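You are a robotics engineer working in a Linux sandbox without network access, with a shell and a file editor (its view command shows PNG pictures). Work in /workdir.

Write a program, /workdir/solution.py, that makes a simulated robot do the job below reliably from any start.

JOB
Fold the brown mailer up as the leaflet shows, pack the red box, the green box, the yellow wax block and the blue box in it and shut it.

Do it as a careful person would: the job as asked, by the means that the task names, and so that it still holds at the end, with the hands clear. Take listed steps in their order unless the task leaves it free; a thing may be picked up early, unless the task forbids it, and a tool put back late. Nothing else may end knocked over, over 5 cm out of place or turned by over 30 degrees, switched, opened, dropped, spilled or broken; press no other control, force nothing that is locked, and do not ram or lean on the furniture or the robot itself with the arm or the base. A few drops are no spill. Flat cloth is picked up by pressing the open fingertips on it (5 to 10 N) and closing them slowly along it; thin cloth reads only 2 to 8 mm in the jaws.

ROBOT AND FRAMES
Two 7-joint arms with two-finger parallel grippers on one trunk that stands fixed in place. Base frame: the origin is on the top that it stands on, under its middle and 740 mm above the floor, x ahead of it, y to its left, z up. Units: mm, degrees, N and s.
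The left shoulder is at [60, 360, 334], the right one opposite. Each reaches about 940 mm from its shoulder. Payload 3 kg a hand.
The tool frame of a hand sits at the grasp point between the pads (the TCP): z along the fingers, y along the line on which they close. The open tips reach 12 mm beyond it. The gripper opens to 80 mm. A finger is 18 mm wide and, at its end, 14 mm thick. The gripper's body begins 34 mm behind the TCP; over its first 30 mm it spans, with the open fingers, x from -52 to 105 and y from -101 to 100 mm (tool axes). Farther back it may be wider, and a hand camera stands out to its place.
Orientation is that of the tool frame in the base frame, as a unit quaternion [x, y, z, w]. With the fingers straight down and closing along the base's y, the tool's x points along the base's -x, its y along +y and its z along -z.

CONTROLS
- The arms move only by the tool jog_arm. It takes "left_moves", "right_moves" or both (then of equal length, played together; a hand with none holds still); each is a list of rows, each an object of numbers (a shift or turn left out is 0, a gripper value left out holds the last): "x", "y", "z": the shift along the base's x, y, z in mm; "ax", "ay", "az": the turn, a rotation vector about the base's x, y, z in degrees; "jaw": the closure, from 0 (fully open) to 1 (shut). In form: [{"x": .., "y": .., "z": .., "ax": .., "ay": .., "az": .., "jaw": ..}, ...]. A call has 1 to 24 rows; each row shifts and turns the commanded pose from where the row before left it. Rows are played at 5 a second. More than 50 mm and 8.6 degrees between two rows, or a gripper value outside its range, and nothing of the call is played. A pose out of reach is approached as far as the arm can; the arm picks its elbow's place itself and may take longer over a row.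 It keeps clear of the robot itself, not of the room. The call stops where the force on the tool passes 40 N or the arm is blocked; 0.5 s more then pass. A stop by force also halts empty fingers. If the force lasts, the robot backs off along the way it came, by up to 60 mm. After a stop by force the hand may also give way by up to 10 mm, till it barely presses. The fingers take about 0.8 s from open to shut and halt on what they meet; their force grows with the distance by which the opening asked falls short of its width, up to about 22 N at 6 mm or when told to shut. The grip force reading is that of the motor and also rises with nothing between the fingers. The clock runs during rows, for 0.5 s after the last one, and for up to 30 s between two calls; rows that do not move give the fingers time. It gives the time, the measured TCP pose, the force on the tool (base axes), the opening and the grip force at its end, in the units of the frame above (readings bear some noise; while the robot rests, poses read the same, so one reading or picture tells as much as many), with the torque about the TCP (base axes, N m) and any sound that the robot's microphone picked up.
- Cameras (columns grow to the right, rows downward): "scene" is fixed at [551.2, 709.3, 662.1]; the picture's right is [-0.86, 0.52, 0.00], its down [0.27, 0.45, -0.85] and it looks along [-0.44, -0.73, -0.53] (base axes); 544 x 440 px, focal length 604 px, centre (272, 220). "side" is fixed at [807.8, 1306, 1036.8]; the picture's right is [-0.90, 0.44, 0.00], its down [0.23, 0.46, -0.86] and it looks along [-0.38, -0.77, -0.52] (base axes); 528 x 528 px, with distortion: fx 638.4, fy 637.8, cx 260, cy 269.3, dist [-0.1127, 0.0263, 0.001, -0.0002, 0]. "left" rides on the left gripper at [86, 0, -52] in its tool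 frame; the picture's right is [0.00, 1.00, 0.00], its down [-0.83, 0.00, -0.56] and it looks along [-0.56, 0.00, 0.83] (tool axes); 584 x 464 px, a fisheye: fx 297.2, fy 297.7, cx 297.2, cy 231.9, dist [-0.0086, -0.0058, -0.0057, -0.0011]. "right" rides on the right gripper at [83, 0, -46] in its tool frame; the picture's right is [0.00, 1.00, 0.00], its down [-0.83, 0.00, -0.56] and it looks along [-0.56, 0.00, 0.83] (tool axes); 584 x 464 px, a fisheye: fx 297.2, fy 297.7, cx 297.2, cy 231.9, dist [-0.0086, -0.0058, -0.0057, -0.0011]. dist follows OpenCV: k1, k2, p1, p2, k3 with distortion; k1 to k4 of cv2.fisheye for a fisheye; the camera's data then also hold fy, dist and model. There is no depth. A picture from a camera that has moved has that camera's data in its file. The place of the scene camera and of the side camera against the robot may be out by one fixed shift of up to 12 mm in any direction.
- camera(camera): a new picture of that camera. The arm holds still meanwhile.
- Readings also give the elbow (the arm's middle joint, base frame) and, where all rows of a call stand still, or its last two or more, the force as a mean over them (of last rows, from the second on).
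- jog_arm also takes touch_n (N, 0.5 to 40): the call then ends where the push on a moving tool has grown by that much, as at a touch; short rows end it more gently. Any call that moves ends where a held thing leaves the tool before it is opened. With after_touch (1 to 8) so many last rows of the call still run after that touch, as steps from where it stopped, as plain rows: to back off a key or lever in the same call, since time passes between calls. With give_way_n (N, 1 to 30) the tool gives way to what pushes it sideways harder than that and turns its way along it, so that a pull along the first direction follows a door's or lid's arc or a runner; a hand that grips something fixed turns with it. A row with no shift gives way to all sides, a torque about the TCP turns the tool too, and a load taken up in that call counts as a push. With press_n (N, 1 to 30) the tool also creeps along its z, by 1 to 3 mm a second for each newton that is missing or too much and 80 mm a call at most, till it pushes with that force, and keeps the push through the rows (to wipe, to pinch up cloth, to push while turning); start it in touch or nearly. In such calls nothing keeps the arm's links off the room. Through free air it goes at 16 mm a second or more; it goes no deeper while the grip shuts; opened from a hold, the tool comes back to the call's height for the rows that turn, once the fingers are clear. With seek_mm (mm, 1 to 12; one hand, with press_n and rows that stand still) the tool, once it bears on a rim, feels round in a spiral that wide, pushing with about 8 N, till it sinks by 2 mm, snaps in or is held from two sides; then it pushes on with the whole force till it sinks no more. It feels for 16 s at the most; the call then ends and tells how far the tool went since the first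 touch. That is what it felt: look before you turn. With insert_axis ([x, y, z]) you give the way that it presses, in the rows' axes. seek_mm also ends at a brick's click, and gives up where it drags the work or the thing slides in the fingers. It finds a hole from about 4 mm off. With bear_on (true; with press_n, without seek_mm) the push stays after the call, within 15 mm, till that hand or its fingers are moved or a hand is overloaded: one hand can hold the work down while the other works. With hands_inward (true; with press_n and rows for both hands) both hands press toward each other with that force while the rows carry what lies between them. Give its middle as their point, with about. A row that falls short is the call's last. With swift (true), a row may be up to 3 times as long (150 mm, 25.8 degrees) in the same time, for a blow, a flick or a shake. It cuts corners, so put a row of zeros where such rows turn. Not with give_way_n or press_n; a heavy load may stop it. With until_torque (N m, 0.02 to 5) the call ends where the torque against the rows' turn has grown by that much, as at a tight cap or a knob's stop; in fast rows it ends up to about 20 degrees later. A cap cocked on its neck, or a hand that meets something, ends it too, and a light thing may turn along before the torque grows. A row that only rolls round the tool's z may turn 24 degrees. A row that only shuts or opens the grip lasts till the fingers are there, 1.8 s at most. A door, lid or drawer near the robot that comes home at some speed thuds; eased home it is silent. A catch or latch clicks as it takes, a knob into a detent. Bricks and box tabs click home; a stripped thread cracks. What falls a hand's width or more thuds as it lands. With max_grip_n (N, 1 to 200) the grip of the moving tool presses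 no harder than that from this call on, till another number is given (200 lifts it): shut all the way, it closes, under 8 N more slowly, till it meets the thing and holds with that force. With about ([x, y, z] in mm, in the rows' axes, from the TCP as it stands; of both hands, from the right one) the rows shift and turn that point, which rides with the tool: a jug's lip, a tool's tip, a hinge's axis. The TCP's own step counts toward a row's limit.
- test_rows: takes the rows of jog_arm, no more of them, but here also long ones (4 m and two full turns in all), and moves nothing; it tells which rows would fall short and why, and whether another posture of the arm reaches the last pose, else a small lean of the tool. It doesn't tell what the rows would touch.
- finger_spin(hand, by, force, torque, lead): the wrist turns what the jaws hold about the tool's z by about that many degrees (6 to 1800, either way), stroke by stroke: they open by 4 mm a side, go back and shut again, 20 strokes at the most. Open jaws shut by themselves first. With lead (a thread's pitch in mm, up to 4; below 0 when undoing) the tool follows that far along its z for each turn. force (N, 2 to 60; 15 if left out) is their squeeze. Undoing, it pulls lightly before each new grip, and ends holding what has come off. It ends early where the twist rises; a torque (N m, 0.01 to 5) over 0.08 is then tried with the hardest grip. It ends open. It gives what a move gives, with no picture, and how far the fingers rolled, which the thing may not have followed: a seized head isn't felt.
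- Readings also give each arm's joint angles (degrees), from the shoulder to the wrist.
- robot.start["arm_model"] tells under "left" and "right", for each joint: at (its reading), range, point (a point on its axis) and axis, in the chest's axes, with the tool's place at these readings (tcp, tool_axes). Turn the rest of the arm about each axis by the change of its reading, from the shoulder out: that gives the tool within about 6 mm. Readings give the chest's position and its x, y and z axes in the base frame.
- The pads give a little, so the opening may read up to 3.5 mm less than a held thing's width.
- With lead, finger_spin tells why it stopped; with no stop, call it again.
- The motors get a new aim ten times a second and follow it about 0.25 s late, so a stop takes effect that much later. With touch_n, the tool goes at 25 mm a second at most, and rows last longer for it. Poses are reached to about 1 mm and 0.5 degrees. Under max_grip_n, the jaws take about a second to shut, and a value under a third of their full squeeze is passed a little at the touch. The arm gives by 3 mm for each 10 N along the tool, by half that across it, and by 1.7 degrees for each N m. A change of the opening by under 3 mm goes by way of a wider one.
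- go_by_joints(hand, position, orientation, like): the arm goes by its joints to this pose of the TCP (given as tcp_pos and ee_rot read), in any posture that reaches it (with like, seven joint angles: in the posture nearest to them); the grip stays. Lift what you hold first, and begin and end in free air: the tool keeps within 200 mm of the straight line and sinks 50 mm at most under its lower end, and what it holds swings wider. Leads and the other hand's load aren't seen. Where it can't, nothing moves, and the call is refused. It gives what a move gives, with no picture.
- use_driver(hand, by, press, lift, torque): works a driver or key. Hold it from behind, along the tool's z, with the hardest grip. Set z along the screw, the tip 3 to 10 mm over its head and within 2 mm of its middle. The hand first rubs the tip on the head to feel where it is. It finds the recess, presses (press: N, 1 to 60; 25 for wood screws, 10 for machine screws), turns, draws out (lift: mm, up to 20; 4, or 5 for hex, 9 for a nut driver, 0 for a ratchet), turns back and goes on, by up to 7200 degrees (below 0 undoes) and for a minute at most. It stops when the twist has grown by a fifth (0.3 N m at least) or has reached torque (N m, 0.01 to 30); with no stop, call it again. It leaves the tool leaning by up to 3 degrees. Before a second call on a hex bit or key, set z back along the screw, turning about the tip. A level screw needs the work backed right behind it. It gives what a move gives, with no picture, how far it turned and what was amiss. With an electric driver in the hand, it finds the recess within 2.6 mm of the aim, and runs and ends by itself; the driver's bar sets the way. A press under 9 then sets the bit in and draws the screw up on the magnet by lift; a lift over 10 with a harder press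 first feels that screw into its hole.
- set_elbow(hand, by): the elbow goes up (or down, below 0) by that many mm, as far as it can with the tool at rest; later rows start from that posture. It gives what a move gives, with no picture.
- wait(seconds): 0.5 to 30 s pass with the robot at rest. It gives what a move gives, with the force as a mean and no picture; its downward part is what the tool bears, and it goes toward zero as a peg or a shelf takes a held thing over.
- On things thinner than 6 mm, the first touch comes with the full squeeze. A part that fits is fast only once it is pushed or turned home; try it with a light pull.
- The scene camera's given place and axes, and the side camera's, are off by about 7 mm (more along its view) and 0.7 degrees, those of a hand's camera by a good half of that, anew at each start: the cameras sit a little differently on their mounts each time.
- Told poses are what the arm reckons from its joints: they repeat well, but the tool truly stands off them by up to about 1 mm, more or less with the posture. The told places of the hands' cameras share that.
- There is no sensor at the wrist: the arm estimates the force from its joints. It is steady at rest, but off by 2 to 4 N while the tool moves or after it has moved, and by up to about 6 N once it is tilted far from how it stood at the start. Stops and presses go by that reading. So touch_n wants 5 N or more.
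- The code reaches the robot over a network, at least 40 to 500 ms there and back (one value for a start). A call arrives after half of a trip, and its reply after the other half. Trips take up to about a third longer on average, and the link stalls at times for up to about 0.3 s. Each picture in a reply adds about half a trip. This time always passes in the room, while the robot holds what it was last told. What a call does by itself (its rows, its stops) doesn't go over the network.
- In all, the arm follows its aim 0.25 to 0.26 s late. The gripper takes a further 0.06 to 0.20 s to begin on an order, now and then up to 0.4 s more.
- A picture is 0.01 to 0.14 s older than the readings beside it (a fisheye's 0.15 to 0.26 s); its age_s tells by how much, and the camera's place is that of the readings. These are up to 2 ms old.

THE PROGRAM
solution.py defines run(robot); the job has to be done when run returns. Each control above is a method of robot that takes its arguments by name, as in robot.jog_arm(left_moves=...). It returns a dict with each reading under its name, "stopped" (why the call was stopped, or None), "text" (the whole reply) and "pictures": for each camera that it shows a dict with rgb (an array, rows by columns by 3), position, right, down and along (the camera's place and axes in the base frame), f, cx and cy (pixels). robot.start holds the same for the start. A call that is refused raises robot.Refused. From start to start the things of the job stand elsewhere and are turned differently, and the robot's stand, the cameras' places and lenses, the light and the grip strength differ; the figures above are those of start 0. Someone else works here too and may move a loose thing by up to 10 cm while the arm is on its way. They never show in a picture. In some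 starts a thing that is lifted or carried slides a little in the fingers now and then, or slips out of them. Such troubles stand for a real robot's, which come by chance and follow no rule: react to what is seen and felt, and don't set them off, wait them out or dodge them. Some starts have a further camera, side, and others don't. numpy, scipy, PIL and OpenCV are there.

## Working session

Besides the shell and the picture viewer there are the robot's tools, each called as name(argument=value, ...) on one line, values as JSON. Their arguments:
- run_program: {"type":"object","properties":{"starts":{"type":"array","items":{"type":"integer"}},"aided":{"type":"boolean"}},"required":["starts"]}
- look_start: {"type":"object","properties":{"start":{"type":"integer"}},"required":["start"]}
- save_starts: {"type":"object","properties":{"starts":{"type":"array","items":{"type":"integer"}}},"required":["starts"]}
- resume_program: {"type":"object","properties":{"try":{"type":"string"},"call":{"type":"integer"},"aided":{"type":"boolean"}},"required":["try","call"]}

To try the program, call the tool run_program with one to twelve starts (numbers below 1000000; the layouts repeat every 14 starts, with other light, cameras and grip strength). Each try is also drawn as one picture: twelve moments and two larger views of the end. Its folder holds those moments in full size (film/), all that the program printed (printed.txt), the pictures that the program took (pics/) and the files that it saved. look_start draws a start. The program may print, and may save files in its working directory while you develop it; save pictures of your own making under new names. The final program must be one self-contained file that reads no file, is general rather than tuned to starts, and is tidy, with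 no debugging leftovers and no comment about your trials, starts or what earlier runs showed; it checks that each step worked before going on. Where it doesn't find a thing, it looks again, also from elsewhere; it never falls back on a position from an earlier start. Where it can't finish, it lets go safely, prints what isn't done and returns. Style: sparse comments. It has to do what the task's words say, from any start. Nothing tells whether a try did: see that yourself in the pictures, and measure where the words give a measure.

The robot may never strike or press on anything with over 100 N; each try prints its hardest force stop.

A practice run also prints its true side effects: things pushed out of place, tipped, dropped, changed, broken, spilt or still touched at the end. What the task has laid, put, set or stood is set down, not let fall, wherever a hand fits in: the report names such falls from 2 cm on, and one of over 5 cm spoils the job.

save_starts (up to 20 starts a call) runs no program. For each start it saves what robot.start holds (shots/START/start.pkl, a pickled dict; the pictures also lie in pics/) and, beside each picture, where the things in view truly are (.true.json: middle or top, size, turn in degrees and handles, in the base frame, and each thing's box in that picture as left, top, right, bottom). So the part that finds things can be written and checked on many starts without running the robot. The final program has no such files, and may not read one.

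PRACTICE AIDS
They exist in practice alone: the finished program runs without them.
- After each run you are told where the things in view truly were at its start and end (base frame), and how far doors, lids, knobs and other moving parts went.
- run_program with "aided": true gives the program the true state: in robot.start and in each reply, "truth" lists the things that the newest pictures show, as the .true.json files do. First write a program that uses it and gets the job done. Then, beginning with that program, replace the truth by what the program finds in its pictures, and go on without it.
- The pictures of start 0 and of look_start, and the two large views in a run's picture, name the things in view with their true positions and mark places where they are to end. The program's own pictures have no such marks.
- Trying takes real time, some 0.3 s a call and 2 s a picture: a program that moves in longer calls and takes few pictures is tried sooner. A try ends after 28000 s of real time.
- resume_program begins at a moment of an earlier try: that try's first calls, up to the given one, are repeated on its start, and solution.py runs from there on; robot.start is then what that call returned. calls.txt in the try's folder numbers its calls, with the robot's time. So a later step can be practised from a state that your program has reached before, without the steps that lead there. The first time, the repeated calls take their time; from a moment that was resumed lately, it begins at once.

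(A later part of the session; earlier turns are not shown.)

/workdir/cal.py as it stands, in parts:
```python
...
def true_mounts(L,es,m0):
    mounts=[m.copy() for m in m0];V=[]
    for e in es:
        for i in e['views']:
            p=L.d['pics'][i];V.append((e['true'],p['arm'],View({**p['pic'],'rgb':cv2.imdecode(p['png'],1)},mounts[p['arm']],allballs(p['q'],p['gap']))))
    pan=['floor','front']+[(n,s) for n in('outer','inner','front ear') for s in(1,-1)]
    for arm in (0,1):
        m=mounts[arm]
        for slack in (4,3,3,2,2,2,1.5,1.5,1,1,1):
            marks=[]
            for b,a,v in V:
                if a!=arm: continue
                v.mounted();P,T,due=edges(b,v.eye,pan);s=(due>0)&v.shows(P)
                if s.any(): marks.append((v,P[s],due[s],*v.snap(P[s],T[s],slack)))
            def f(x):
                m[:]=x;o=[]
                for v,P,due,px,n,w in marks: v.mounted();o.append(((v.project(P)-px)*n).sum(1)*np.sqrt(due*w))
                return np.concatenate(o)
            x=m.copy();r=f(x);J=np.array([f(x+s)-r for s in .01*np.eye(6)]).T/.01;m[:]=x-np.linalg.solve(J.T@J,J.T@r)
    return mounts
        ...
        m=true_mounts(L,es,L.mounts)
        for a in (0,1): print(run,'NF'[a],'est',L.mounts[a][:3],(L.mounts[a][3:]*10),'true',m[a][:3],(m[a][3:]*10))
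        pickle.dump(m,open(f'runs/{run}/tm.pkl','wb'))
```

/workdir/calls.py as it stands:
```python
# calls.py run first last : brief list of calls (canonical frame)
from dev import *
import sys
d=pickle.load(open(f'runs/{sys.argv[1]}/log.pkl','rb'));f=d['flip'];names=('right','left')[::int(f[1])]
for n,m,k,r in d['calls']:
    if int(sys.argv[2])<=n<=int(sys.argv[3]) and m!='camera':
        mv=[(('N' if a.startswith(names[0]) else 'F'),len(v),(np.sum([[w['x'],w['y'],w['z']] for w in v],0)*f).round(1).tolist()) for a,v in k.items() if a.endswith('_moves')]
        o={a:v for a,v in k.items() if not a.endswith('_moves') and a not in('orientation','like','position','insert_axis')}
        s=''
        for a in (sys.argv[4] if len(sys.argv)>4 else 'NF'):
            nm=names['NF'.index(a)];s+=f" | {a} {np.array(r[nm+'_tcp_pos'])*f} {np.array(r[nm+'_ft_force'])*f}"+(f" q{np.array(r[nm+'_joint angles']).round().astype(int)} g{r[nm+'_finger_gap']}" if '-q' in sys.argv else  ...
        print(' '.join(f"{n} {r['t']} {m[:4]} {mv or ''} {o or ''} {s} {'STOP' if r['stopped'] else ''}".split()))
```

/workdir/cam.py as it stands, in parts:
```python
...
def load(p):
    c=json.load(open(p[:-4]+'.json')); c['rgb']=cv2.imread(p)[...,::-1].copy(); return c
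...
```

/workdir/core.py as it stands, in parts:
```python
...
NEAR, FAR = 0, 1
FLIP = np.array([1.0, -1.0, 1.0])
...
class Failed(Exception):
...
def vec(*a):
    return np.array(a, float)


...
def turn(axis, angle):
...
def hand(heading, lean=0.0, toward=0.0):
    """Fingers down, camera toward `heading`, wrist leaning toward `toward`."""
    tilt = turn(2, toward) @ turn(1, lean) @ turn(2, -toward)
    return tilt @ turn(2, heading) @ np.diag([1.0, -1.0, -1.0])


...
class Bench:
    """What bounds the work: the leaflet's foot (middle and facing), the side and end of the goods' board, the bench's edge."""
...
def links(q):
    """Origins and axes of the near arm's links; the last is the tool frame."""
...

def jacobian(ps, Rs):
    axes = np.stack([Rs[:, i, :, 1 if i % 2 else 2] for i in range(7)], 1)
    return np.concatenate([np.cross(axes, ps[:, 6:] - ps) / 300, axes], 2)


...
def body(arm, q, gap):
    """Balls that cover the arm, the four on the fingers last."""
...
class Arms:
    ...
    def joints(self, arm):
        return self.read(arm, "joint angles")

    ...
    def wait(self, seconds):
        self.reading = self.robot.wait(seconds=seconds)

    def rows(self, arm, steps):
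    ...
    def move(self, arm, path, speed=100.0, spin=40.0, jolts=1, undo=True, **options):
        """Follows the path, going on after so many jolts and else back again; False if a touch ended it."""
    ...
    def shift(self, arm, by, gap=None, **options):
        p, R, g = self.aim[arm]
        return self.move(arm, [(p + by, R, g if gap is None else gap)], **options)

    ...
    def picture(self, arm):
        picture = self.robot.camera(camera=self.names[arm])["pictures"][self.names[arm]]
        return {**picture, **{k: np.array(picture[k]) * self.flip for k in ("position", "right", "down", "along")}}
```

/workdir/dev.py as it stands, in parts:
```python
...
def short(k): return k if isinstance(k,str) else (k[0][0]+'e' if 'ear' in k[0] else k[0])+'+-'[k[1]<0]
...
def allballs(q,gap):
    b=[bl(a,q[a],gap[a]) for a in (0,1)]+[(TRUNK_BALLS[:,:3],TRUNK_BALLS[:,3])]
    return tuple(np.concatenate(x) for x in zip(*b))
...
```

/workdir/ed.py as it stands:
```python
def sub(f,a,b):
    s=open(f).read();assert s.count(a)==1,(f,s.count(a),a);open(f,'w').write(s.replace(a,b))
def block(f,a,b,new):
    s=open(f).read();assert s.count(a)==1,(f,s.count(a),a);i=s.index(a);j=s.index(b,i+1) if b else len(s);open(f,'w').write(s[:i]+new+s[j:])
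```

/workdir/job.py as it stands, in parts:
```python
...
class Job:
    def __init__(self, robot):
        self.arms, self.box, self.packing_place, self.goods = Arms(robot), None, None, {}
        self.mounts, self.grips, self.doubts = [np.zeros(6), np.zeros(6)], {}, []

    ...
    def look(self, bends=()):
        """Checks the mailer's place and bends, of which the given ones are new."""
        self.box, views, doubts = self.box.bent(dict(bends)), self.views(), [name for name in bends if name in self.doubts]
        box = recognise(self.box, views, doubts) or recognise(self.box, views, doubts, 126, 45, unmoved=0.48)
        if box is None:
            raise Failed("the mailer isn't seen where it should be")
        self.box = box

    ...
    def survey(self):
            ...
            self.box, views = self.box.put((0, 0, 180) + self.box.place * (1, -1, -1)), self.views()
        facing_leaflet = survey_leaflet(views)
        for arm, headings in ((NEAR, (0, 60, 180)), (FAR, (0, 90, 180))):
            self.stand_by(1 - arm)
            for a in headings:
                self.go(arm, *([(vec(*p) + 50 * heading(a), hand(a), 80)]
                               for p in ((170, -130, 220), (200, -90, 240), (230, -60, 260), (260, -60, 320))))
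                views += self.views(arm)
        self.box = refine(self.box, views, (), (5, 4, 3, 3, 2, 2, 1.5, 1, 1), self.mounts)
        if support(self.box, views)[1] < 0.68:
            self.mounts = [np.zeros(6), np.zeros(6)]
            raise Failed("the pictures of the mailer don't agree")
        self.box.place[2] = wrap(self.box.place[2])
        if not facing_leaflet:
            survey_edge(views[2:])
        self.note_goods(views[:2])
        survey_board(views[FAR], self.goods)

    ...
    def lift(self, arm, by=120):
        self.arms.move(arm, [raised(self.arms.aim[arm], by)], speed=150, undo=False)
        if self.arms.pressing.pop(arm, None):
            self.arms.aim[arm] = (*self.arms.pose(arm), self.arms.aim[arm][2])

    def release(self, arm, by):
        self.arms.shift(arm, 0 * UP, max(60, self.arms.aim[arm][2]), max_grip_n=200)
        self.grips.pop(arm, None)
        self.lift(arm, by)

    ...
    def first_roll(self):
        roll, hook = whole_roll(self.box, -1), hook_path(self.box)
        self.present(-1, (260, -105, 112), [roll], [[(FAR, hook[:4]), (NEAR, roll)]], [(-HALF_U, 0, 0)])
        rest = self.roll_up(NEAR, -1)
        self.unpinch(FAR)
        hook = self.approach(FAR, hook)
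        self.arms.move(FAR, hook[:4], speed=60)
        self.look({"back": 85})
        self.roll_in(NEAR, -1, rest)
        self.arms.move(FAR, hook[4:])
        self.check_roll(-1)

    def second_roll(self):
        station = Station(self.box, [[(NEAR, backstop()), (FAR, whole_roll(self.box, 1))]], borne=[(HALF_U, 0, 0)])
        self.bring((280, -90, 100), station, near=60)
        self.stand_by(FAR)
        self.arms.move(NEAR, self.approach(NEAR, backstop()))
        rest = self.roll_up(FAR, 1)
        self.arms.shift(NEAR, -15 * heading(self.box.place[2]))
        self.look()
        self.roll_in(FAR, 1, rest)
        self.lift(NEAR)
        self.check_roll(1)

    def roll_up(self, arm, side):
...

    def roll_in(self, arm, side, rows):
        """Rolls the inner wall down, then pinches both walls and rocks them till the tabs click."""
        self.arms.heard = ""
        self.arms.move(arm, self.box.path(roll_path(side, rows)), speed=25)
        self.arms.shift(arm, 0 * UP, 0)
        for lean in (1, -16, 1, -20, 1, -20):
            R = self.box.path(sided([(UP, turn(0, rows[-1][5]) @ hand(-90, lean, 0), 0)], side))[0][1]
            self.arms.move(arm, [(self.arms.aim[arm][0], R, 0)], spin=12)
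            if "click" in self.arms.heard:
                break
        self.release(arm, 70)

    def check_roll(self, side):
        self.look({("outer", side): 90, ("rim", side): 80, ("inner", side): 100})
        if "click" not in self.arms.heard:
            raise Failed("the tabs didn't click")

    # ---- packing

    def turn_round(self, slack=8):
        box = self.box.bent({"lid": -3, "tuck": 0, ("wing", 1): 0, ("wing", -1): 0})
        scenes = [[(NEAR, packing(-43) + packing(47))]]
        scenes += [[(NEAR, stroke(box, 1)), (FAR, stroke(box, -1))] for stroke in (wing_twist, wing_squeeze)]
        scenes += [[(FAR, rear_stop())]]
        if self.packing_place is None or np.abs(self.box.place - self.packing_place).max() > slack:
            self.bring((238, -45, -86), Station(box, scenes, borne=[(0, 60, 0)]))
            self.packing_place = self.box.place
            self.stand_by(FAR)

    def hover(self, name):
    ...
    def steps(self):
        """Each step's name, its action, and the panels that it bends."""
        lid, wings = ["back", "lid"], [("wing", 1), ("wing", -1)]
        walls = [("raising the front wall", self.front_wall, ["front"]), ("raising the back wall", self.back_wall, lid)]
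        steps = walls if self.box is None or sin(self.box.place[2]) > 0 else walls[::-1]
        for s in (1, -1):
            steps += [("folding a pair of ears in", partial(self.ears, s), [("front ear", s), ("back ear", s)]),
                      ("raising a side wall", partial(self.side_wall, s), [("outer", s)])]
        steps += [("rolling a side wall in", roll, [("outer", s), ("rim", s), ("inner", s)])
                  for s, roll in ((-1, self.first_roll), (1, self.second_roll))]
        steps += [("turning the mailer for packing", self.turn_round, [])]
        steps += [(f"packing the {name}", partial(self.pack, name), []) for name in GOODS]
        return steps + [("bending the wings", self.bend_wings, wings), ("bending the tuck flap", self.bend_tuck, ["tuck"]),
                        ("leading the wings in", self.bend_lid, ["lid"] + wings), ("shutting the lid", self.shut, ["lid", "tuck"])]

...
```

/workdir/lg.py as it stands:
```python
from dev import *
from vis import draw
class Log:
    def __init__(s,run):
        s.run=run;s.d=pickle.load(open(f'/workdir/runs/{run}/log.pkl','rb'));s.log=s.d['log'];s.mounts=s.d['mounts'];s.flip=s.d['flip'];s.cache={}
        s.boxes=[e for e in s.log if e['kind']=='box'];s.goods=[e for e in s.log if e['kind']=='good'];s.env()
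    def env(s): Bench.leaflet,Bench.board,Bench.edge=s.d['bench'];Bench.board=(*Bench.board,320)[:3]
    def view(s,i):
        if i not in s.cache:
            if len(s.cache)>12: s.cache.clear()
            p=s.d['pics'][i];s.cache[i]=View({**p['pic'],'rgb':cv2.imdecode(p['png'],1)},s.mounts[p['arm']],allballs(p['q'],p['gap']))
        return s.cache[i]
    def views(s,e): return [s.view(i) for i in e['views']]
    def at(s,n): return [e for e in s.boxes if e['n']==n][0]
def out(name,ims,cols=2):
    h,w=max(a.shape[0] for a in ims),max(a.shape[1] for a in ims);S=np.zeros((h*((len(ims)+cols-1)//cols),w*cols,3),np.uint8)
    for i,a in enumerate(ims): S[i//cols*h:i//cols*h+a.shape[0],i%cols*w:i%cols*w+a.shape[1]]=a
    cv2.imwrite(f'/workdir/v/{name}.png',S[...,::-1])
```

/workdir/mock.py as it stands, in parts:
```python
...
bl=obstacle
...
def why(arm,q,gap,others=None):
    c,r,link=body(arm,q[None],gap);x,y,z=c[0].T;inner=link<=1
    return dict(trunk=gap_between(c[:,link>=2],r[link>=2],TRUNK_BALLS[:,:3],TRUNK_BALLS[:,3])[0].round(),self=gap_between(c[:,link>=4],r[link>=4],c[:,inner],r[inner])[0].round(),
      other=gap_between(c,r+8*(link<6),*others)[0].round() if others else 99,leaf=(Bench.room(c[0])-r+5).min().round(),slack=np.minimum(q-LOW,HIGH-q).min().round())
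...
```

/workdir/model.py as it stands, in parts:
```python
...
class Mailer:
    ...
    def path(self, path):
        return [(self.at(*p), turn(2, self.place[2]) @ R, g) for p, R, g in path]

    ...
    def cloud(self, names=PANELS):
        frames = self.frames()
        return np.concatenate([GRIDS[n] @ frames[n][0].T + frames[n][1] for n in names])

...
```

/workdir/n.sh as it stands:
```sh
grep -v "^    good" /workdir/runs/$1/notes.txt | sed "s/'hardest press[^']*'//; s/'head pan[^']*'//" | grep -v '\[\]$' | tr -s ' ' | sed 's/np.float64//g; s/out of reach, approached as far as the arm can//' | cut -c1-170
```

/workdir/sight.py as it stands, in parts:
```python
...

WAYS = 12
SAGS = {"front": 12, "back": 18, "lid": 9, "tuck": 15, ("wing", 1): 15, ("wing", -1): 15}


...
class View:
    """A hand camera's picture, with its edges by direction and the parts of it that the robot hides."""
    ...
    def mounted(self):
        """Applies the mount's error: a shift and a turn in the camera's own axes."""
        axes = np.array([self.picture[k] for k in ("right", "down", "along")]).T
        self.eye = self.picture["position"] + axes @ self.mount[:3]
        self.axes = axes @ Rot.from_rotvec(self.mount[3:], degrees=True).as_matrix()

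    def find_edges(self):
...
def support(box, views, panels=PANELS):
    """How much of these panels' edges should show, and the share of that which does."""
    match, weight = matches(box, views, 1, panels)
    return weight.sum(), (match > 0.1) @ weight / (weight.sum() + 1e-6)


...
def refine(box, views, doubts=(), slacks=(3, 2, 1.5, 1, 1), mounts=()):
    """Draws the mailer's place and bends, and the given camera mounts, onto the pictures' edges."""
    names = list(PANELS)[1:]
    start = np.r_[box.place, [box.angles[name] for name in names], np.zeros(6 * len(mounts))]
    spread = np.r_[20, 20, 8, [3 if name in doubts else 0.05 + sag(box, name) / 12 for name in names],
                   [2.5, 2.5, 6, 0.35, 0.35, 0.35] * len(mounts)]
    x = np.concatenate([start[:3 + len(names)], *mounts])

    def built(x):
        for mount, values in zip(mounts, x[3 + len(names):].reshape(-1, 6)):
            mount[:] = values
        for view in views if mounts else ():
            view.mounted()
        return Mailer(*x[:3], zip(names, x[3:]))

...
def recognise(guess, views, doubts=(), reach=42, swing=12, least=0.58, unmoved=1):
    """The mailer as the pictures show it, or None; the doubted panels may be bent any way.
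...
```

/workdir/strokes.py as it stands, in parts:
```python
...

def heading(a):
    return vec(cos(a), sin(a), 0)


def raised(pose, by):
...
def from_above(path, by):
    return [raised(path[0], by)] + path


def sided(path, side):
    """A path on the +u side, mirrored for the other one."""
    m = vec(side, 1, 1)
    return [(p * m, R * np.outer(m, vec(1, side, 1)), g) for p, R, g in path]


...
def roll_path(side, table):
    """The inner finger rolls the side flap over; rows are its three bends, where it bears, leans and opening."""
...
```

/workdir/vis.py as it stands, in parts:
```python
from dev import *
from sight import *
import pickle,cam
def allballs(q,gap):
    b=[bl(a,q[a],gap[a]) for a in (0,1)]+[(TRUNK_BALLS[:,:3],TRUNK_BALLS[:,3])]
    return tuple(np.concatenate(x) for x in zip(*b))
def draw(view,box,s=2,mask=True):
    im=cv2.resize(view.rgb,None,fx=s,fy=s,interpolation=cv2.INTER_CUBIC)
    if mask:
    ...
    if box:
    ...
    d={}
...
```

```bash
cd /workdir && export OMP_NUM_THREADS=1; cat > t.py <<'E'
from cal import *
L=Log('080_start34');t=L.boxes[0]['true'];print(t.place,L.boxes[2]['true'].place)
tm=pickle.load(open('runs/080_start34/tm.pkl','rb'))
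def V(i,m): p=L.d['pics'][i];return View({**p['pic'],'rgb':cv2.imdecode(p['png'],1)},m[p['arm']],allballs(p['q'],p['gap']))
for i in range(8):
    p=L.d['pics'][i]
    v=V(i,[np.zeros(6)]*2);b=recognise(t,[v],least=.2)
    v2=V(i,tm);b2=recognise(t,[v2],least=.2)
    print(i,p['arm'],b.place-t.place,round(support(b,[v])[1],2),'tm',b2.place-t.place,round(support(b2,[v2])[1],2),round(support(t,[v2])[1],2),{k:p['pic'][k] for k in('f','fy','cx','cy','age_s')})
mounts=[m.copy() for m in tm];W=[V(i,mounts) for i in range(8)]
b=refine(t,W,(),(3,2,2,1.5,1,1,1),mounts);print(b.place,mounts,[round(support(b,[v])[1],2) for v in W])
E
python3 t.py
```

```text
[ 192. -155.  100.] [ 192. -155.  100.]
0 0 [ 0.9  9.  -0.9] 0.9 tm [-0.2  2.   0.3] 0.94 0.91 {'f': 297.2, 'fy': 297.7, 'cx': 297.2, 'cy': 231.9, 'age_s': 0.161}
1 1 [3.7 3.6 0.3] 0.9 tm [ 1.1 -0.6  0.2] 0.9 0.91 {'f': 297.2, 'fy': 297.7, 'cx': 297.2, 'cy': 231.9, 'age_s': 0.251}
2 0 [-2.5  0.9 -0.9] 0.82 tm [-3.7 -1.7  0.1] 0.91 0.47 {'f': 297.2, 'fy': 297.7, 'cx': 297.2, 'cy': 231.9, 'age_s': 0.182}
3 0 [-2.6  3.5 -1.2] 0.78 tm [-1.2  1.3 -0.1] 0.88 0.83 {'f': 297.2, 'fy': 297.7, 'cx': 297.2, 'cy': 231.9, 'age_s': 0.159}
4 0 [-6.2  4.5 -1.2] 0.87 tm [-5.1  6.4 -0.6] 0.81 0.43 {'f': 297.2, 'fy': 297.7, 'cx': 297.2, 'cy': 231.9, 'age_s': 0.177}
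5 1 [ 0.2  0.8 -0.1] 0.85 tm [ 0.  -0.1 -0.3] 0.88 0.88 {'f': 297.2, 'fy': 297.7, 'cx': 297.2, 'cy': 231.9, 'age_s': 0.251}
6 1 [-0.6 -0.7 -0.2] 0.81 tm [ 0.6 -1.  -0.2] 0.86 0.84 {'f': 297.2, 'fy': 297.7, 'cx': 297.2, 'cy': 231.9, 'age_s': 0.248}
7 1 [ 0.4 -1.4 -0.2] 0.87 tm [ 1.  -0.3 -0.3] 0.88 0.84 {'f': 297.2, 'fy': 297.7, 'cx': 297.2, 'cy': 231.9, 'age_s': 0.244}
[ 192.1 -155.2   99.5] [array([-1.6,  0.3,  4.2,  0.1,  0.9, -0.2]), array([ 0. , -0.6, -1.8, -0.2,  0.1,  0.4])] [np.float64(0.91), np.float64(0.91), np.float64(0.39), np.float64(0.86), np.float64(0.37), np.float64(0.88), np.float64(0.86), np.float64(0.88)]
```

```bash
cd /workdir && python3 calls.py 080_start34 1 36 N -q | cut -c1-200; python3 calls.py 080_start37 13 24 N -q | cut -c1-200; cat > t.py <<'E'
from cal import *
L=Log('080_start34')
for i in (0,2,3,4,8,10,12,14):
    p=L.d['pics'][i];P,R=p['pose'][0];c=p['pic'];np.set_printoptions(precision=3)
    print(i,p['arm'],(c['position']-P)@R,c['along']@R,c['right']@R,p['q'][0])
E
python3 t.py
```

```text
1 2.7 jog_ [('N', 10, [-238.3, -77.5, 104.4]), ('F', 10, [-62.3, -111.8, 94.8])] | N [ 420. -220.6 409.5] [ 0.9 -0.1 -2.7] q[ 16 -32 4 138 3 73 19] g80.0
2 4.1 go_b {'hand': 'right'} | N [ 430.9 -234.6 371.4] [ 0.9 1.4 -1.1] q[ 18 -30 2 143 -3 66 20] g80.0
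3 7.8 go_b {'hand': 'right'} | N [ 313.8 -169.4 369.7] [ 0.7 -1.5 -0.3] q[ 25 -47 1 155 21 70 -96] g80.0
4 9.9 go_b {'hand': 'right'} | N [ 339.8 -189.8 400.2] [ 0.5 2.2 -3.4] q[ 33 -42 -1 147 -1 76 -148] g80.0
5 11.3 go_b {'hand': 'left'} | N [ 339.8 -189.7 400.2] [ 0.5 2.6 -2.9] q[ 33 -42 -1 147 -1 76 -148] g80.0
6 14.9 go_b {'hand': 'left'} | N [ 339.8 -189.7 400.2] [ 0.5 0.5 -3.3] q[ 33 -42 -1 147 -1 76 -148] g80.0
7 17.1 go_b {'hand': 'left'} | N [ 339.8 -189.7 400.2] [ 0.5 -0.2 -1.5] q[ 33 -42 -1 147 -1 76 -148] g80.0
8 18.3 wait {'seconds': 0.5} | N [ 339.8 -189.7 400.2] [ 0.3 -0.5 -1.9] q[ 33 -42 -1 147 -1 76 -148] g80.0
13 44.8 go_b {'hand': 'left'} | N [ 339.9 -189.6 400.2] [ 1.4 -0.5 -1.9] q[ 33 -42 -1 147 -1 76 -148] g80.0
14 45.9 jog_ [('F', 1, [0.0, 0.0, 0.0])] | N [ 339.8 -189.7 400.2] [ 1.4 -0.6 -1.6] q[ 33 -42 -1 147 -1 76 -148] g80.0
15 48.7 go_b {'hand': 'right'} | N [ 220.1 -130.1 220.1] [-0.2 0.6 -1.4] q[ 96 -56 -50 171 -45 62 -92] g80.0
16 49.9 wait {'seconds': 0.5} | N [ 220.1 -130.1 220. ] [-0.2 0.5 -1.1] q[ 96 -56 -50 171 -45 62 -92] g80.0
18 53.2 go_b {'hand': 'right'} | N [195.1 -86.8 220.3] [ 0.2 1.5 -1.1] q[ 85 -38 -26 169 -21 48 -161] g80.0
19 54.4 wait {'seconds': 0.5} | N [195.2 -86.9 220.3] [ 0.2 1.1 -1.2] q[ 85 -38 -26 169 -21 48 -161] g80.0
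21 60.9 go_b {'hand': 'right'} | N [150.6 -89.9 239.9] [ 0.9 2. -1. ] q[ 38 -51 38 170 34 60 46] g80.0
22 62.1 wait {'seconds': 0.5} | N [150.6 -89.9 239.8] [ 0.6 1.8 -1.5] q[ 38 -51 38 170 34 59 46] g80.0
24 68.3 go_b {'hand': 'right'} | N [ 370.1 -520.7 300. ] [0.3 1.9 0.7] q[ -29 -26 -3 148 8 70 -149] g80.0
25 69.5 jog_ [('N', 1, [0.0, -0.0, 0.0])] | N [ 370.2 -520.6 300. ] [0.8 1.5 0.4] q[ -29 -26 -3 148 8 70 -149] g60.0
26 71.7 go_b {'hand': 'left'} | N [ 370.5 -519.9 300. ] [0.4 2.8 0.6] q[ -29 -26 -3 148 8 70 -149] g60.0
27 72.9 jog_ [('F', 1, [-0.0, -0.0, 0.0])] | N [ 370.5 -519.9 299.9] [0.1 2.8 0.5] q[ -29 -26 -3 148 8 70 -149] g60.0
28 74.1 wait {'seconds': 0.5} | N [ 370.6 -519.9 299.9] [0.1 2.7 0.3] q[ -29 -26 -3 148 8 70 -149] g60.0
30 77.9 go_b {'hand': 'left'} | N [ 370.5 -520. 299.9] [ 1.7 2.2 -0.8] q[ -29 -26 -3 148 8 70 -149] g60.0
31 79.2 wait {'seconds': 0.5} | N [ 370.5 -520. 300. ] [ 1.5 2.1 -0.9] q[ -29 -26 -3 148 8 70 -149] g60.0
33 83.0 go_b {'hand': 'left'} | N [ 370.5 -520. 299.9] [ 1.5 1.7 -1.4] q[ -29 -26 -3 148 8 70 -149] g60.0
34 84.2 wait {'seconds': 0.5} | N [ 370.5 -520. 299.9] [ 1.5 1.7 -1.7] q[ -29 -26 -3 148 8 70 -149] g60.0
36 95.6 go_b {'hand': 'left'} | N [ 370.5 -519.9 299.9] [ 0.8 1.1 -0.6] q[ -29 -26 -3 148 8 70 -149] g60.0
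13 46.5 go_b {'hand': 'left'} | N [ 340.2 -189.7 399.6] [-0.6 -0.5 -0.5] q[ 33 -42 -1 147 -1 76 -148] g79.9
14 47.7 jog_ [('F', 1, [0.0, 0.0, 0.0])] | N [ 340.2 -189.8 399.6] [-0.6 -0.4 -0.7] q[ 33 -42 -1 147 -1 76 -148] g79.9
15 50.4 go_b {'hand': 'right'} | N [ 219.7 -130. 219.8] [-0.6 1.9 -0.9] q[ 96 -56 -50 171 -45 62 -91] g79.9
16 51.7 wait {'seconds': 0.5} | N [ 219.9 -130.1 219.8] [-0.5 1.7 -0.9] q[ 96 -56 -50 171 -45 62 -92] g79.9
18 55.1 go_b {'hand': 'right'} | N [195. -86.4 219.4] [-1.1 -1.1 0.2] q[ 85 -37 -26 169 -21 48 -161] g79.9
19 56.4 wait {'seconds': 0.5} | N [195. -86.4 219.5] [-0.6 -1. 0.4] q[ 85 -37 -26 169 -21 48 -161] g79.9
21 63.0 go_b {'hand': 'right'} | N [150.7 -90. 239.7] [ 2.2 1.9 -0.6] q[ 38 -51 38 170 34 59 46] g79.9
22 64.2 wait {'seconds': 0.5} | N [150.6 -90. 239.7] [ 1.9 2. -1.2] q[ 38 -51 38 170 34 59 46] g79.9
24 70.5 go_b {'hand': 'right'} | N [ 370.2 -520.5 299.9] [-0.5 -0.5 -2. ] q[ -28 -26 -3 148 8 70 -149] g79.9
0 0 [ 86.793  -0.426 -52.248] [-0.561 -0.     0.827] [0. 1. 0.] [  32.7  -42.4   -1.2  146.8   -0.7   75.8 -148. ]
2 0 [ 86.597  -0.223 -52.174] [-0.562 -0.001  0.828] [-0.001  1.     0.   ] [ 96.4 -55.5 -49.7 170.6 -45.3  62.  -91.8]
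3 0 [ 86.912  -0.062 -52.1  ] [-0.562  0.001  0.827] [ 0.001  1.    -0.001] [  85.4  -37.7  -25.9  169.2  -21.2   47.6 -161. ]
4 0 [ 86.491   0.405 -52.546] [-0.562 -0.     0.827] [0.001 1.    0.001] [ 38.3 -51.3  38.5 169.7  34.2  59.4  45.8]
8 0 [ 85.907  -0.254 -52.183] [-0.562 -0.002  0.827] [-0.001  1.     0.002] [ -28.6  -25.6   -2.6  147.8    7.6   70.3 -149.1]
10 0 [ 85.82   -0.296 -52.16 ] [-0.562 -0.002  0.827] [-0.001  1.     0.002] [ -28.6  -25.6   -2.6  147.8    7.6   70.3 -149.1]
12 0 [ 85.907  -0.254 -52.183] [-0.562 -0.002  0.827] [-0.001  1.     0.002] [ -28.6  -25.6   -2.6  147.8    7.6   70.3 -149.1]
14 0 [ 86.245   0.281 -52.701] [-0.563 -0.001  0.827] [0.    1.    0.001] [ 23.9  -0.1   2.3 152.4   8.8  51.2   9.8]
```

```bash
cd /workdir && export OMP_NUM_THREADS=1; cp sight.py sight_old2.py; python3 - <<'E'
from ed import *
sub('sight.py','''        """Applies the mount's error: a shift and a turn in the camera's own axes."""
        axes = np.array([self.picture[k] for k in ("right", "down", "along")]).T
        self.eye = self.picture["position"] + axes @ self.mount[:3]
        self.axes = axes @ Rot.from_rotvec(self.mount[3:], degrees=True).as_matrix()
''','''        """Applies the mount's errors: a shift and a turn in the camera's own axes, and the offsets of six joints."""
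        axes = np.array([self.picture[k] for k in ("right", "down", "along")]).T
        (shift, swing, offsets), (origins, hinges) = np.split(self.mount, (3, 6)), self.picture["joints"]
        self.eye = self.picture["position"] + axes @ shift + np.radians(offsets) @ np.cross(hinges, self.picture["position"] - origins)
        self.axes = Rot.from_rotvec(axes @ swing + offsets @ hinges, degrees=True).as_matrix() @ axes
''')
sub('core.py','''def jacobian(ps, Rs):
    axes = np.stack([Rs[:, i, :, 1 if i % 2 else 2] for i in range(7)], 1)
''','''def joint_axes(Rs):
    return np.stack([Rs[:, i, :, 1 if i % 2 else 2] for i in range(7)], 1)


def hinge_lines(arm, q):
    ps, Rs = links(q[None])
    return np.array([ps, joint_axes(Rs)])[:, 0, :6] * (FLIP if arm == FAR else 1)


def jacobian(ps, Rs):
    axes = joint_axes(Rs)
''')
sub('core.py','''        return {**picture, **{k: np.array(picture[k]) * self.flip for k in ("position", "right", "down", "along")}}''','''        placed = {k: np.array(picture[k]) * self.flip for k in ("position", "right", "down", "along")}
        return {**picture, **placed, "joints": hinge_lines(arm, self.joints(arm))}''')
sub('lg.py',"s.mounts=s.d['mounts'];","s.mounts=[np.r_[m,np.zeros(6)][:12] for m in s.d['mounts']];[p['pic'].update(joints=hinge_lines(p['arm'],p['q'][p['arm']])) for p in s.d['pics']];")
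sub('cal.py',"return np.concatenate(o)","return np.concatenate(o+[2*x/vec(5,5,9,1,1,1,*[.4]*6)])")
sub('cal.py',"np.eye(6)","np.eye(12)")
sub('cal.py',"for e in es:","for e in es+[dict(true=L.boxes[2]['true'],views=[i for i,p in enumerate(L.d['pics']) if p['n']<L.boxes[2]['n']-3][-8:])]:")
sub('cal.py',"'est',L.mounts[a][:3],(L.mounts[a][3:]*10),'true',m[a][:3],(m[a][3:]*10))","m[a][:3],(m[a][3:6]*10),(m[a][6:]*100).round())")
sub('cal.py',"(4,3,3,2,2,2,1.5,1.5,1,1,1)","(8,6,5,4,4,3,3,2,2,2,1.5,1.5,1,1,1)")
sub('cal.py',"[:24]","[:20]")
E
python3 cal.py 080_start34 080_start37 080_start38 080_start39 079_start30 079_start32 079_start54 078_start33
```

```text
080_start34 N [-1.6  0.7  3.6] [-1.2  3.5 -3.1] [ -6.   6.  24.   1. -67.   2.]
080_start34 F [-0.5 -0.7 -2.7] [-2.5  1.6  3.3] [  3.  -6.  -4.   6. -14.  -4.]
080_start37 N [-0.4 -4.4 -2.4] [-0.9  1.4  2.8] [-14.  -2.  -4.   5.   2.   1.]
080_start37 F [ 0.1 -0.7  0.4] [0.7 1.1 0.9] [  8.  -4. -11.   3.  -0.  -6.]
080_start38 N [-2.7  0.5  9. ] [ 1.5  2.1 -2.8] [-14.   2.  -0.   8.  -4.   5.]
080_start38 F [-0.4  1.7 -1.7] [-0.  -0.3 -0.5] [-4.  3.  1.  0. -6. -1.]
080_start39 N [ 0.1 -0.5 -3.1] [ 8.1 -2.4 -0.2] [  9.  -1.  11.  10.   2. -13.]
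080_start39 F [-1.9  4.3 -2.8] [-2.1 -2.3  7.6] [ 1. -9.  1. 10.  3. -1.]
079_start30 N [-0.5 -5.9  2.3] [-0.9 -3.8 -2. ] [13. -4.  5. -6.  4. -1.]
079_start30 F [ 0.3 -0.4 -3.5] [-0.9  6.3 -2.2] [ -4.  -6.  -4.  11.  13. -14.]
079_start32 N [-3.9  1.4  3.5] [ 4.5 -1.  -2.7] [22.  6.  4. -2. -2. -7.]
079_start32 F [-0.6  1.1 -2.7] [-3.9 -2.8  0.6] [-15.   1.  -1.  -5.  -7.   2.]
079_start54 N [  0.8   3.1 -10.7] [-0.3 -4.4 -1.5] [  9.  11. -20.   2.  -2.  -5.]
079_start54 F [ 2.   4.5 -1.4] [-2.  -0.1 -2.3] [ 4. -1.  6.  8.  0. -7.]
078_start33 N [-2.4  0.9 -5.4] [-4.4  2.6  8.8] [ 32.  -2. -15.   6.  -5.  -8.]
078_start33 F [-0.7  2.6  8. ] [-4.2 -0.9  1. ] [ 19. -13. -18.  15. -13. -14.]
```

```bash
cd /workdir && export OMP_NUM_THREADS=1; python3 - <<'E'
from ed import *
sub('sight.py',"[2.5, 2.5, 6, 0.35, 0.35, 0.35] * len(mounts)]","MOUNT_ERRORS * len(mounts)]")
sub('sight.py',"np.zeros(6 * len(mounts))","np.zeros(np.size(mounts))")
sub('sight.py',".reshape(-1, 6)):",".reshape(-1, len(MOUNT_ERRORS))):")
sub('sight.py',"WAYS = 12\n","WAYS = 12\nMOUNT_ERRORS = [2.5, 2.5, 6, 0.4, 0.4, 0.4, 0.07, 0.07, 0.07, 0.07, 0.3, 0.12]\n")
E
cat > t.py <<'E'
from lg import *
import sys
for run in sys.argv[1:]:
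    L=Log(run);e=L.boxes[2];t=e['true'];P=[p for p in L.d['pics'] if p['n']<e['n']-3][-8:]
    es=[e for e in L.boxes[2:] if not getattr(e['true'],'tilt',0) and e['reach']<100][::4]
    def mk(p,mounts): return View({**p['pic'],'rgb':cv2.imdecode(p['png'],1)},mounts[p['arm']],allballs(p['q'],p['gap']))
    mounts=[np.zeros(12),np.zeros(12)];V=[mk(p,mounts) for p in P];res=[]
    for pr in ([1e-3]*6,[.07,.07,.07,.07,.3,.12],[.15,.15,.15,.15,.5,.25]):
        sight.MOUNT_ERRORS[6:]=pr
        for m in mounts: m[:]=0
        for v in V: v.mounted()
        b=refine(t,V[:2])
        b=refine(b,V,(),(12,10,8,6,5,4,3,3,2,2,1.5,1,1),mounts)
        res.append(([m.copy() for m in mounts],f"{b.place-t.place} {support(b,V)[1]:.2f} {min(support(b,[v])[1] for v in V):.2f}",[]))
    for e in es:
        W=[mk(L.d['pics'][i],mounts) for i in e['views']]
        for ms,_,o in res:
            for m,x in zip(mounts,ms): m[:]=x
            for v in W: v.mounted()
            b=refine(e['true'],W);o.append((*(b.place-e['true'].place),support(b,W)[1]))
    for ms,s,o in res:
        o=np.array(o);print(run,s,'later rms',np.sqrt((o[:,:3]**2).mean(0)),round(o[:,3].mean(),3))
E
python3 t.py 080_start34 080_start37 080_start38 080_start39 079_start30 079_start32 079_start43 079_start54 078_start33 078_start35 075_start22
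```

```text
080_start34 [-1.1  0.3 -0.6] 0.75 0.48 later rms [0.6 1.  0.5] 0.735
080_start34 [-0.2 -0.8 -0.3] 0.89 0.85 later rms [0.6 0.7 0.3] 0.759
080_start34 [-0.2 -0.9 -0.3] 0.89 0.85 later rms [0.7 0.8 0.3] 0.756
080_start37 [-0.2  0.3  0.2] 0.89 0.85 later rms [0.5 0.6 0.3] 0.795
080_start37 [-0.4  0.2  0.2] 0.89 0.86 later rms [0.6 0.6 0.3] 0.791
080_start37 [-0.4 -0.1  0.1] 0.89 0.86 later rms [0.6 0.7 0.3] 0.792
080_start38 [-0.2  1.2 -0.2] 0.90 0.88 later rms [0.5 0.9 0.1] 0.782
080_start38 [-0.2  0.1 -0.2] 0.91 0.89 later rms [0.7 0.5 0.2] 0.779
080_start38 [-0.3 -0.2 -0.2] 0.91 0.89 later rms [0.8 0.5 0.2] 0.774
080_start39 [-0.4 -0.2  0.3] 0.87 0.84 later rms [0.9 0.5 0.3] 0.759
080_start39 [-0.2 -0.4  0.3] 0.87 0.84 later rms [0.9 0.6 0.3] 0.767
080_start39 [-0.3 -0.5  0.3] 0.87 0.84 later rms [0.9 0.6 0.3] 0.765
079_start30 [-0.4 -0.5 -0.4] 0.88 0.82 later rms [0.7 0.8 0.3] 0.754
079_start30 [-0.5 -0.9 -0.4] 0.87 0.82 later rms [0.7 1.  0.3] 0.754
079_start30 [-0.7 -1.1 -0.4] 0.88 0.81 later rms [0.7 1.1 0.3] 0.75
079_start32 [ 2.3 -0.4 -0. ] 0.84 0.82 later rms [1.3 0.5 0.2] 0.776
079_start32 [ 1.6 -0.5 -0.1] 0.85 0.82 later rms [1.1 0.5 0.2] 0.785
079_start32 [ 1.2 -0.6 -0.1] 0.85 0.82 later rms [0.9 0.6 0.3] 0.783
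079_start43 [0.6 0.1 0.2] 0.88 0.82 later rms [1.  0.5 0.4] 0.769
079_start43 [ 0.6 -0.   0.2] 0.90 0.87 later rms [0.6 0.5 0.3] 0.783
079_start43 [ 0.6 -0.2  0.2] 0.90 0.87 later rms [0.6 0.5 0.3] 0.782
079_start54 [ 0.8  0.5 -0. ] 0.84 0.80 later rms [0.7 0.5 0.3] 0.767
079_start54 [ 1.1  0.5 -0. ] 0.85 0.82 later rms [0.6 0.6 0.3] 0.777
079_start54 [ 1.2  0.4 -0. ] 0.85 0.82 later rms [0.6 0.6 0.3] 0.779
078_start33 [ 0.3 -0.6 -0.4] 0.89 0.87 later rms [0.8 0.6 0.2] 0.785
078_start33 [ 0.4 -0.7 -0.4] 0.90 0.87 later rms [0.9 0.6 0.2] 0.785
078_start33 [ 0.6 -0.8 -0.3] 0.90 0.87 later rms [1.1 0.6 0.2] 0.781
078_start35 [0.3 0.3 0.3] 0.90 0.84 later rms [0.6 0.6 0.3] 0.797
078_start35 [0.5 0.5 0.4] 0.91 0.88 later rms [0.4 0.7 0.2] 0.803
078_start35 [0.6 0.5 0.4] 0.91 0.88 later rms [0.5 0.7 0.2] 0.802
075_start22 [ 0.8  0.8 -0.2] 0.87 0.78 later rms [0.9 1.3 0.3] 0.747
075_start22 [ 1.   0.1 -0.3] 0.89 0.85 later rms [1.  0.8 0.2] 0.761
075_start22 [ 1.2  0.1 -0.3] 0.89 0.85 later rms [1.1 0.8 0.3] 0.764
```

```bash
cd /workdir && export OMP_NUM_THREADS=1; python3 - <<'E'
from ed import *
sub('sight.py',"0.07, 0.3, 0.12]","0.07, 0.35, 0.15]")
sub('job.py',"self.mounts, self.grips, self.doubts = [np.zeros(6), np.zeros(6)], {}, []","self.mounts, self.grips, self.doubts, self.latched = list(np.zeros((2, len(MOUNT_ERRORS)))), {}, [], set()")
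sub('job.py',"(5, 4, 3, 3, 2, 2, 1.5, 1, 1), self.mounts)","(12, 10, 8, 6, 5, 4, 3, 3, 2, 2, 1.5, 1, 1), self.mounts)")
sub('job.py',"            self.mounts = [np.zeros(6), np.zeros(6)]\n","            self.mounts = list(np.zeros_like(self.mounts))\n")
block('job.py',"    def roll_in(self","    # ---- packing",'''    def roll_in(self, arm, side, rows):
        """Rolls the inner wall down, rocks both walls in a pinch and presses on their top, till the tabs click."""
        def leaning(lean, forward):
            return self.box.path(sided([(UP, turn(0, forward) @ hand(-90, lean, 0), 0)], side))[0][1]

        self.arms.heard = ""
        self.arms.move(arm, self.box.path(roll_path(side, rows)), speed=25)
        self.arms.shift(arm, 0 * UP, 0)
        p = self.arms.aim[arm][0]
        for lean in ROCKING:
            if "click" not in self.arms.heard:
                self.arms.move(arm, [(p, leaning(lean, rows[-1][5]), 0)], spin=12)
        self.release(arm, 70)
        if "click" not in self.arms.heard:
            self.arms.move(arm, from_above([(p + 20 * heading(self.box.place[2] + 90) + 45 * UP, leaning(0, 20), 0)], 22))
            self.arms.shift(arm, -18 * UP, speed=6, touch_n=16)
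            self.arms.wait(1)
            self.lift(arm, 40)
        if "click" in self.arms.heard:
            self.latched.add(side)

    def roll(self, side):
        if side not in self.latched:
            (self.second_roll if self.latched else self.first_roll)()
        self.look({("outer", side): 90, ("rim", side): 80, ("inner", side): 100})
        if side not in self.latched:
            raise Failed("the tabs didn't click")

''')
sub('job.py',"        self.check_roll(-1)\n","")
sub('job.py',"        self.check_roll(1)\n","")
sub('job.py','''        steps += [("rolling a side wall in", roll, [("outer", s), ("rim", s), ("inner", s)])
                  for s, roll in ((-1, self.first_roll), (1, self.second_roll))]
''','''        steps += [("rolling a side wall in", partial(self.roll, s), [("outer", s), ("rim", s), ("inner", s)]) for s in (-1, 1)]
''')
sub('strokes.py',"\n\n\ndef heading","\nROCKING = (1, -16, 1, -20)\n\n\ndef heading")
E
for s in 38 39; do ./n.sh 080_start$s | grep -v "^ [NF] " | cut -c1-170 | awk '/== bending the wings/{f=1} f||/!|WITH|NONE/' | grep -v "^ saw \[.*0\.[6-9]"; done
```

```text
 saw NONE
 ! 219 jog_arm ['the right forearm leant on something, up to 16 N']
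 ! 220 jog_arm ['the right forearm leant on something, up to 15 N']
 ! 279 jog_arm ['heard: click, click']
 ! 327 jog_arm ['heard: click, click']
== bending the wings 452
#461 t1029 approach/bend_wings [244. -42. -86.] 
#467 t1038 approach/bend_wings [244. -42. -86.] 
#471 t1055 held [247. -41. -86.] wing+=100
#475 t1068 held [245. -42. -86.] wing+=52 wing-=100
#481 t1075 check_wings/bend_wings [244. -42. -86.] wing-=52
== bending the tuck flap 481
#489 t1089 approach/bend_tuck [244. -42. -86.] 
#493 t1105 held [245. -41. -86.] tilt1 lid=-6 tuck=58
#498 t1110 bend_tuck [244. -42. -86.] lid=-4 tuck=29
#505 t1121 approach/bend_tuck [244. -42. -86.] 
#509 t1138 held [246. -42. -86.] tuck=104
#514 t1143 bend_tuck [246. -42. -86.] tuck=61
== leading the wings in 514
#521 t1155 approach/squeeze_wings/bend_lid [246. -42. -86.] 
#527 t1167 approach/squeeze_wings/bend_lid [246. -42. -86.] 
#531 t1184 held [239. -43. -85.] lid=-8 wing+=148 wing-=146
#536 t1190 check_wings/squeeze_wings/bend_lid [240. -43. -86.] lid=-3 wing+=86 wing-=85
#545 t1210 approach/bend_lid [240. -43. -86.] 
#550 t1234 held [240. -43. -86.] back=87 lid=54 wing+=88 wing-=88
#555 t1239 bend_lid [240. -43. -86.] lid=30 wing+=86 wing-=85
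== shutting the lid 555
#563 t1255 approach/shut [240. -43. -86.] 
#570 t1268 approach/shut [240. -43. -86.] 
#575 t1283 held [242. -43. -86.] lid=61 tuck=108 wing-=88
#579 t1300 held [236. -43. -86.] back=91 lid=91 tuck=89
#585 t1305 shut [236. -43. -86.] 
WITHDRAW None
 saw NONE
 ! 43 jog_arm ['stopped in row 11 (left hand): force at 40 N']
 ! 44 jog_arm ['stopped in row 5 (left hand): force at 40 N']
 ! 45 jog_arm ['stopped in row 9 (left hand): force at 40 N']
 ! 60 jog_arm ['stopped in row 5 (left hand): force at 40 N']
 ! 235 jog_arm ['the right forearm leant on something, up to 5 N']
 ! 295 jog_arm ['heard: click, click']
 ! 343 jog_arm ['heard: click, click']
 !refused 403 go_by_joints it found no way there; nothing moved [135. 129. 176.] [ 4. 12. 68. 151. -35. 2. -25.]
== bending the wings 464
#473 t1066 approach/bend_wings [238. -45. -86.] 
#479 t1075 approach/bend_wings [238. -45. -86.] 
#483 t1092 held [240. -46. -85.] lid=-2 wing+=100 wing-=2
#487 t1105 held [239. -46. -85.] wing+=52 wing-=99
#493 t1112 check_wings/bend_wings [238. -46. -85.] wing-=52
== bending the tuck flap 493
#501 t1128 approach/bend_tuck [238. -46. -85.] 
#505 t1143 held [239. -45. -85.] lid=-8 tuck=59
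#510 t1148 bend_tuck [239. -46. -85.] lid=-4 tuck=32
#517 t1159 approach/bend_tuck [239. -46. -85.] 
#521 t1177 held [239. -46. -85.] tuck=104
#526 t1182 bend_tuck [239. -46. -85.] tuck=61
== leading the wings in 526
#533 t1195 approach/squeeze_wings/bend_lid [239. -46. -85.] 
#539 t1207 approach/squeeze_wings/bend_lid [239. -46. -85.] 
#543 t1225 held [230. -52. -85.] lid=-10 wing+=152 wing-=138
#548 t1231 check_wings/squeeze_wings/bend_lid [232. -55. -86.] lid=-4 wing+=89 wing-=79
#557 t1250 approach/bend_lid [232. -55. -86.] 
#562 t1275 held [232. -55. -86.] lid=54 rim-=90 wing-=88
#567 t1280 bend_lid [232. -55. -86.] lid=30 wing-=81
== shutting the lid 567
#575 t1295 approach/shut [232. -55. -86.] inner-=89
#582 t1309 approach/shut [231. -55. -85.] 
#587 t1324 held [232. -55. -85.] lid=62 tuck=108 wing-=88
#591 t1341 held [227. -55. -85.] back=91 lid=91 tuck=89
#597 t1347 shut [227. -55. -85.] 
WITHDRAW None
```

```bash
cd /workdir && export OMP_NUM_THREADS=1; cat >> lg.py <<'E'
def recal(L):
    e=L.boxes[2];P=[i for i,p in enumerate(L.d['pics']) if p['n']<e['n']-3][-8:]
    for m in L.mounts: m[:]=0
    L.cache.clear();V=[L.view(i) for i in P];refine(refine(e['true'],V[:2]),V,(),(12,10,8,6,5,4,3,3,2,2,1.5,1,1),L.mounts);return L
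E
cat > t.py <<'E'
from lg import *
import sys
for run in sys.argv[1:]:
    L=recal(Log(run))
    for e in L.boxes:
        if e['tag'].startswith('check_wings/squeeze') or run=='080_start34' and 240<e['n']<325 and not e['k']:
            V=L.views(e);b=recognise(e['guess'],V,e['doubts'],e['reach'],e['swing'],least=.3);t=e['true']
            print(run,e['n'],b.place-t.place,[(round(b.angles['wing',s]),round(t.angles['wing',s])) for s in(1,-1)],round(support(b,V)[1],2))
E
python3 t.py 080_start34 080_start38 080_start39 079_start30 079_start32 079_start43 079_start54 078_start33 078_start35 075_start22
```

```text
080_start34 252 [ 0.9 -0.3 -0.4] [(4, -1), (1, 0)] 0.68
080_start34 261 [-0.4 -0.8 -0.7] [(4, -1), (0, 0)] 0.66
080_start34 269 [-1.8 -2.  -0. ] [(-1, -1), (-2, 0)] 0.76
080_start34 275 [-0.5 -1.   0.4] [(0, 1), (-3, 0)] 0.65
080_start34 287 [-1.1 -1.   0.7] [(5, 1), (-2, 0)] 0.74
080_start34 307 [ 0.7 -0.5  0.6] [(4, 1), (0, 0)] 0.77
080_start34 312 [ 1.4 -1.   0.2] [(1, 1), (3, 0)] 0.75
080_start34 318 [ 0.8 -0.1 -0.2] [(2, 1), (4, 0)] 0.73
080_start38 536 [-0.1  0.4 -0.2] [(87, 86), (86, 85)] 0.77
080_start39 548 [-0.4  0.6  0.2] [(90, 89), (80, 79)] 0.73
079_start30 527 [ 0.3 -1.   0.1] [(76, 76), (78, 79)] 0.73
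079_start32 733 [ 0.7 -0.3 -0.6] [(81, 80), (83, 81)] 0.79
079_start43 797 [-0.6  0.2  0.2] [(85, 85), (81, 79)] 0.82
079_start54 712 [0.  1.2 0. ] [(83, 82), (81, 80)] 0.82
078_start33 533 [ 0.3 -0.  -0.2] [(81, 81), (82, 82)] 0.78
078_start35 549 [-0.9  0.5  0.4] [(82, 81), (82, 81)] 0.81
075_start22 555 [ 0.1  0.4 -0.3] [(81, 81), (81, 81)] 0.75
```

```bash
cd /workdir && export OMP_NUM_THREADS=1; cat > t.py <<'E'
from mock import *
for f in sorted(glob.glob('runs/07[4-9]*/log.pkl')+glob.glob('runs/08*/log.pkl')):
    d=pickle.load(open(f,'rb'));fl=d['flip'];names=('right','left')[::int(fl[1])];Bench.leaflet,Bench.board,Bench.edge=d['bench'];Bench.board=(*Bench.board,320)[:3]
    B=[e for e in d['log'] if e['kind']=='box'];last=-9
    for n,m,k,r in d['calls']:
        for l in r['text'].split('\n'):
            if 'leant' in l:
                a=int(names[1] in l);q=[np.array(r[x+'_joint angles']) for x in names];e=[e for e in B if e['n']<=n]
                if not e: continue
                e=e[-1]
                if n-last>2 or 1:
                    c,rr,link=body(a,q[a][None],60);o={}
                    for nm in PANELS:
                        dd=cKDTree(e['true'].cloud([nm])).query(c[0,link<6])[0]-rr[link<6]
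                        if dd.min()<8: o[short(nm)]=(int(dd.min()),int(link[dd.argmin()]))
                    print(f[5:16],n,'NF'[a],l[-10:],e['tag'][:22],e['true'].place,{k:int(v) for k,v in why(a,q[a],60,bl(1-a,q[1-a],60)).items() if v<15},o)
                last=n
E
python3 t.py
```

```text
074_start17 305 N up to 17 N ears [295. -45. 126.] {} {}
075_start15 449 N up to 40 N first_roll [ 257. -102.  112.] {'slack': 7} {}
075_start18 177 F up to 10 N approach/hold/back_wal [ 184. -151.  -94.] {} {}
075_start18 178 F up to 10 N approach/hold/back_wal [ 184. -151.  -94.] {} {}
075_start18 180 F  up to 8 N approach/hold/back_wal [ 184. -151.  -94.] {} {}
075_start18 467 N up to 38 N first_roll [ 258. -113.  112.] {'slack': 6} {}
075_start22 186 F up to 12 N ears [ 280. -190.   88.] {} {}
075_start22 187 F  up to 4 N ears [ 280. -190.   88.] {} {}
075_start22 189 F  up to 5 N ears [ 280. -190.   88.] {} {}
075_start22 246 N up to 20 N ears [280. -54. 126.] {'slack': 11} {}
075_start26 257 F  up to 9 N approach/hold/back_wal [ 183. -156.  -86.] {} {}
075_start26 258 F  up to 9 N approach/hold/back_wal [ 183. -156.  -86.] {} {}
075_start26 260 F  up to 9 N approach/hold/back_wal [ 183. -156.  -86.] {} {}
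075_start26 548 N up to 40 N first_roll [ 257. -102.  112.] {'slack': 7} {}
076_start28 227 N up to 18 N ears [272. -46. 126.] {'slack': 10} {}
076_start32 167 F  up to 4 N approach/hold/back_wal [ 194. -156.  -95.] {} {}
076_start32 227 F  up to 5 N approach/hold/back_wal [ 185. -161.  -94.] {'trunk': 8} {}
076_start32 229 F  up to 7 N approach/hold/back_wal [ 185. -161.  -94.] {'trunk': 7} {}
076_start32 231 F  up to 4 N approach/hold/back_wal [ 185. -161.  -94.] {'trunk': 6} {}
076_start40 482 N up to 35 N first_roll [ 257. -102.  112.] {'slack': 8} {}
076_start40 535 N up to 24 N first_roll [ 262. -100.  110.] {'slack': 12} {}
078_start32 153 F up to 13 N approach/hold/back_wal [ 194. -155.  -93.] {} {}
078_start33 224 N up to 12 N ears [279. -30. 120.] {'slack': 11} {}
078_start35 239 N up to 20 N ears [280. -61. 126.] {'slack': 10} {}
079_start30 218 N up to 10 N ears [278. -90. 138.] {} {}
079_start30 219 N up to 11 N ears [278. -90. 138.] {'slack': 13} {}
079_start43 459 N up to 39 N first_roll [ 258. -104.  112.] {'slack': 9} {}
079_start43 512 N  up to 4 N first_roll [ 270. -101.  122.] {} {}
079_start43 515 N  up to 5 N first_roll [ 270. -101.  122.] {} {}
079_start43 516 N  up to 4 N first_roll [ 270. -101.  122.] {} {}
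080_start34 380 N  up to 4 N first_roll [247. -95. 112.] {'slack': 12} {'tuck': (4, 4)}
080_start34 381 N  up to 5 N first_roll [247. -95. 112.] {'slack': 10} {}
080_start34 382 N  up to 5 N first_roll [247. -95. 112.] {'other': 13, 'slack': 13} {'tuck': (-1, 4)}
080_start34 383 N  up to 5 N first_roll [247. -95. 112.] {'slack': 10} {}
080_start34 384 N  up to 5 N first_roll [247. -95. 112.] {'slack': 12} {'tuck': (-2, 4)}
080_start37 237 N up to 12 N ears [280. -60. 126.] {} {}
080_start37 238 N up to 18 N ears [280. -60. 126.] {'slack': 10} {}
080_start38 219 N up to 16 N ears [288. -31. 138.] {} {}
080_start38 220 N up to 15 N ears [288. -31. 138.] {} {}
080_start39 235 N  up to 5 N ears [265. -80. 138.] {} {}
```

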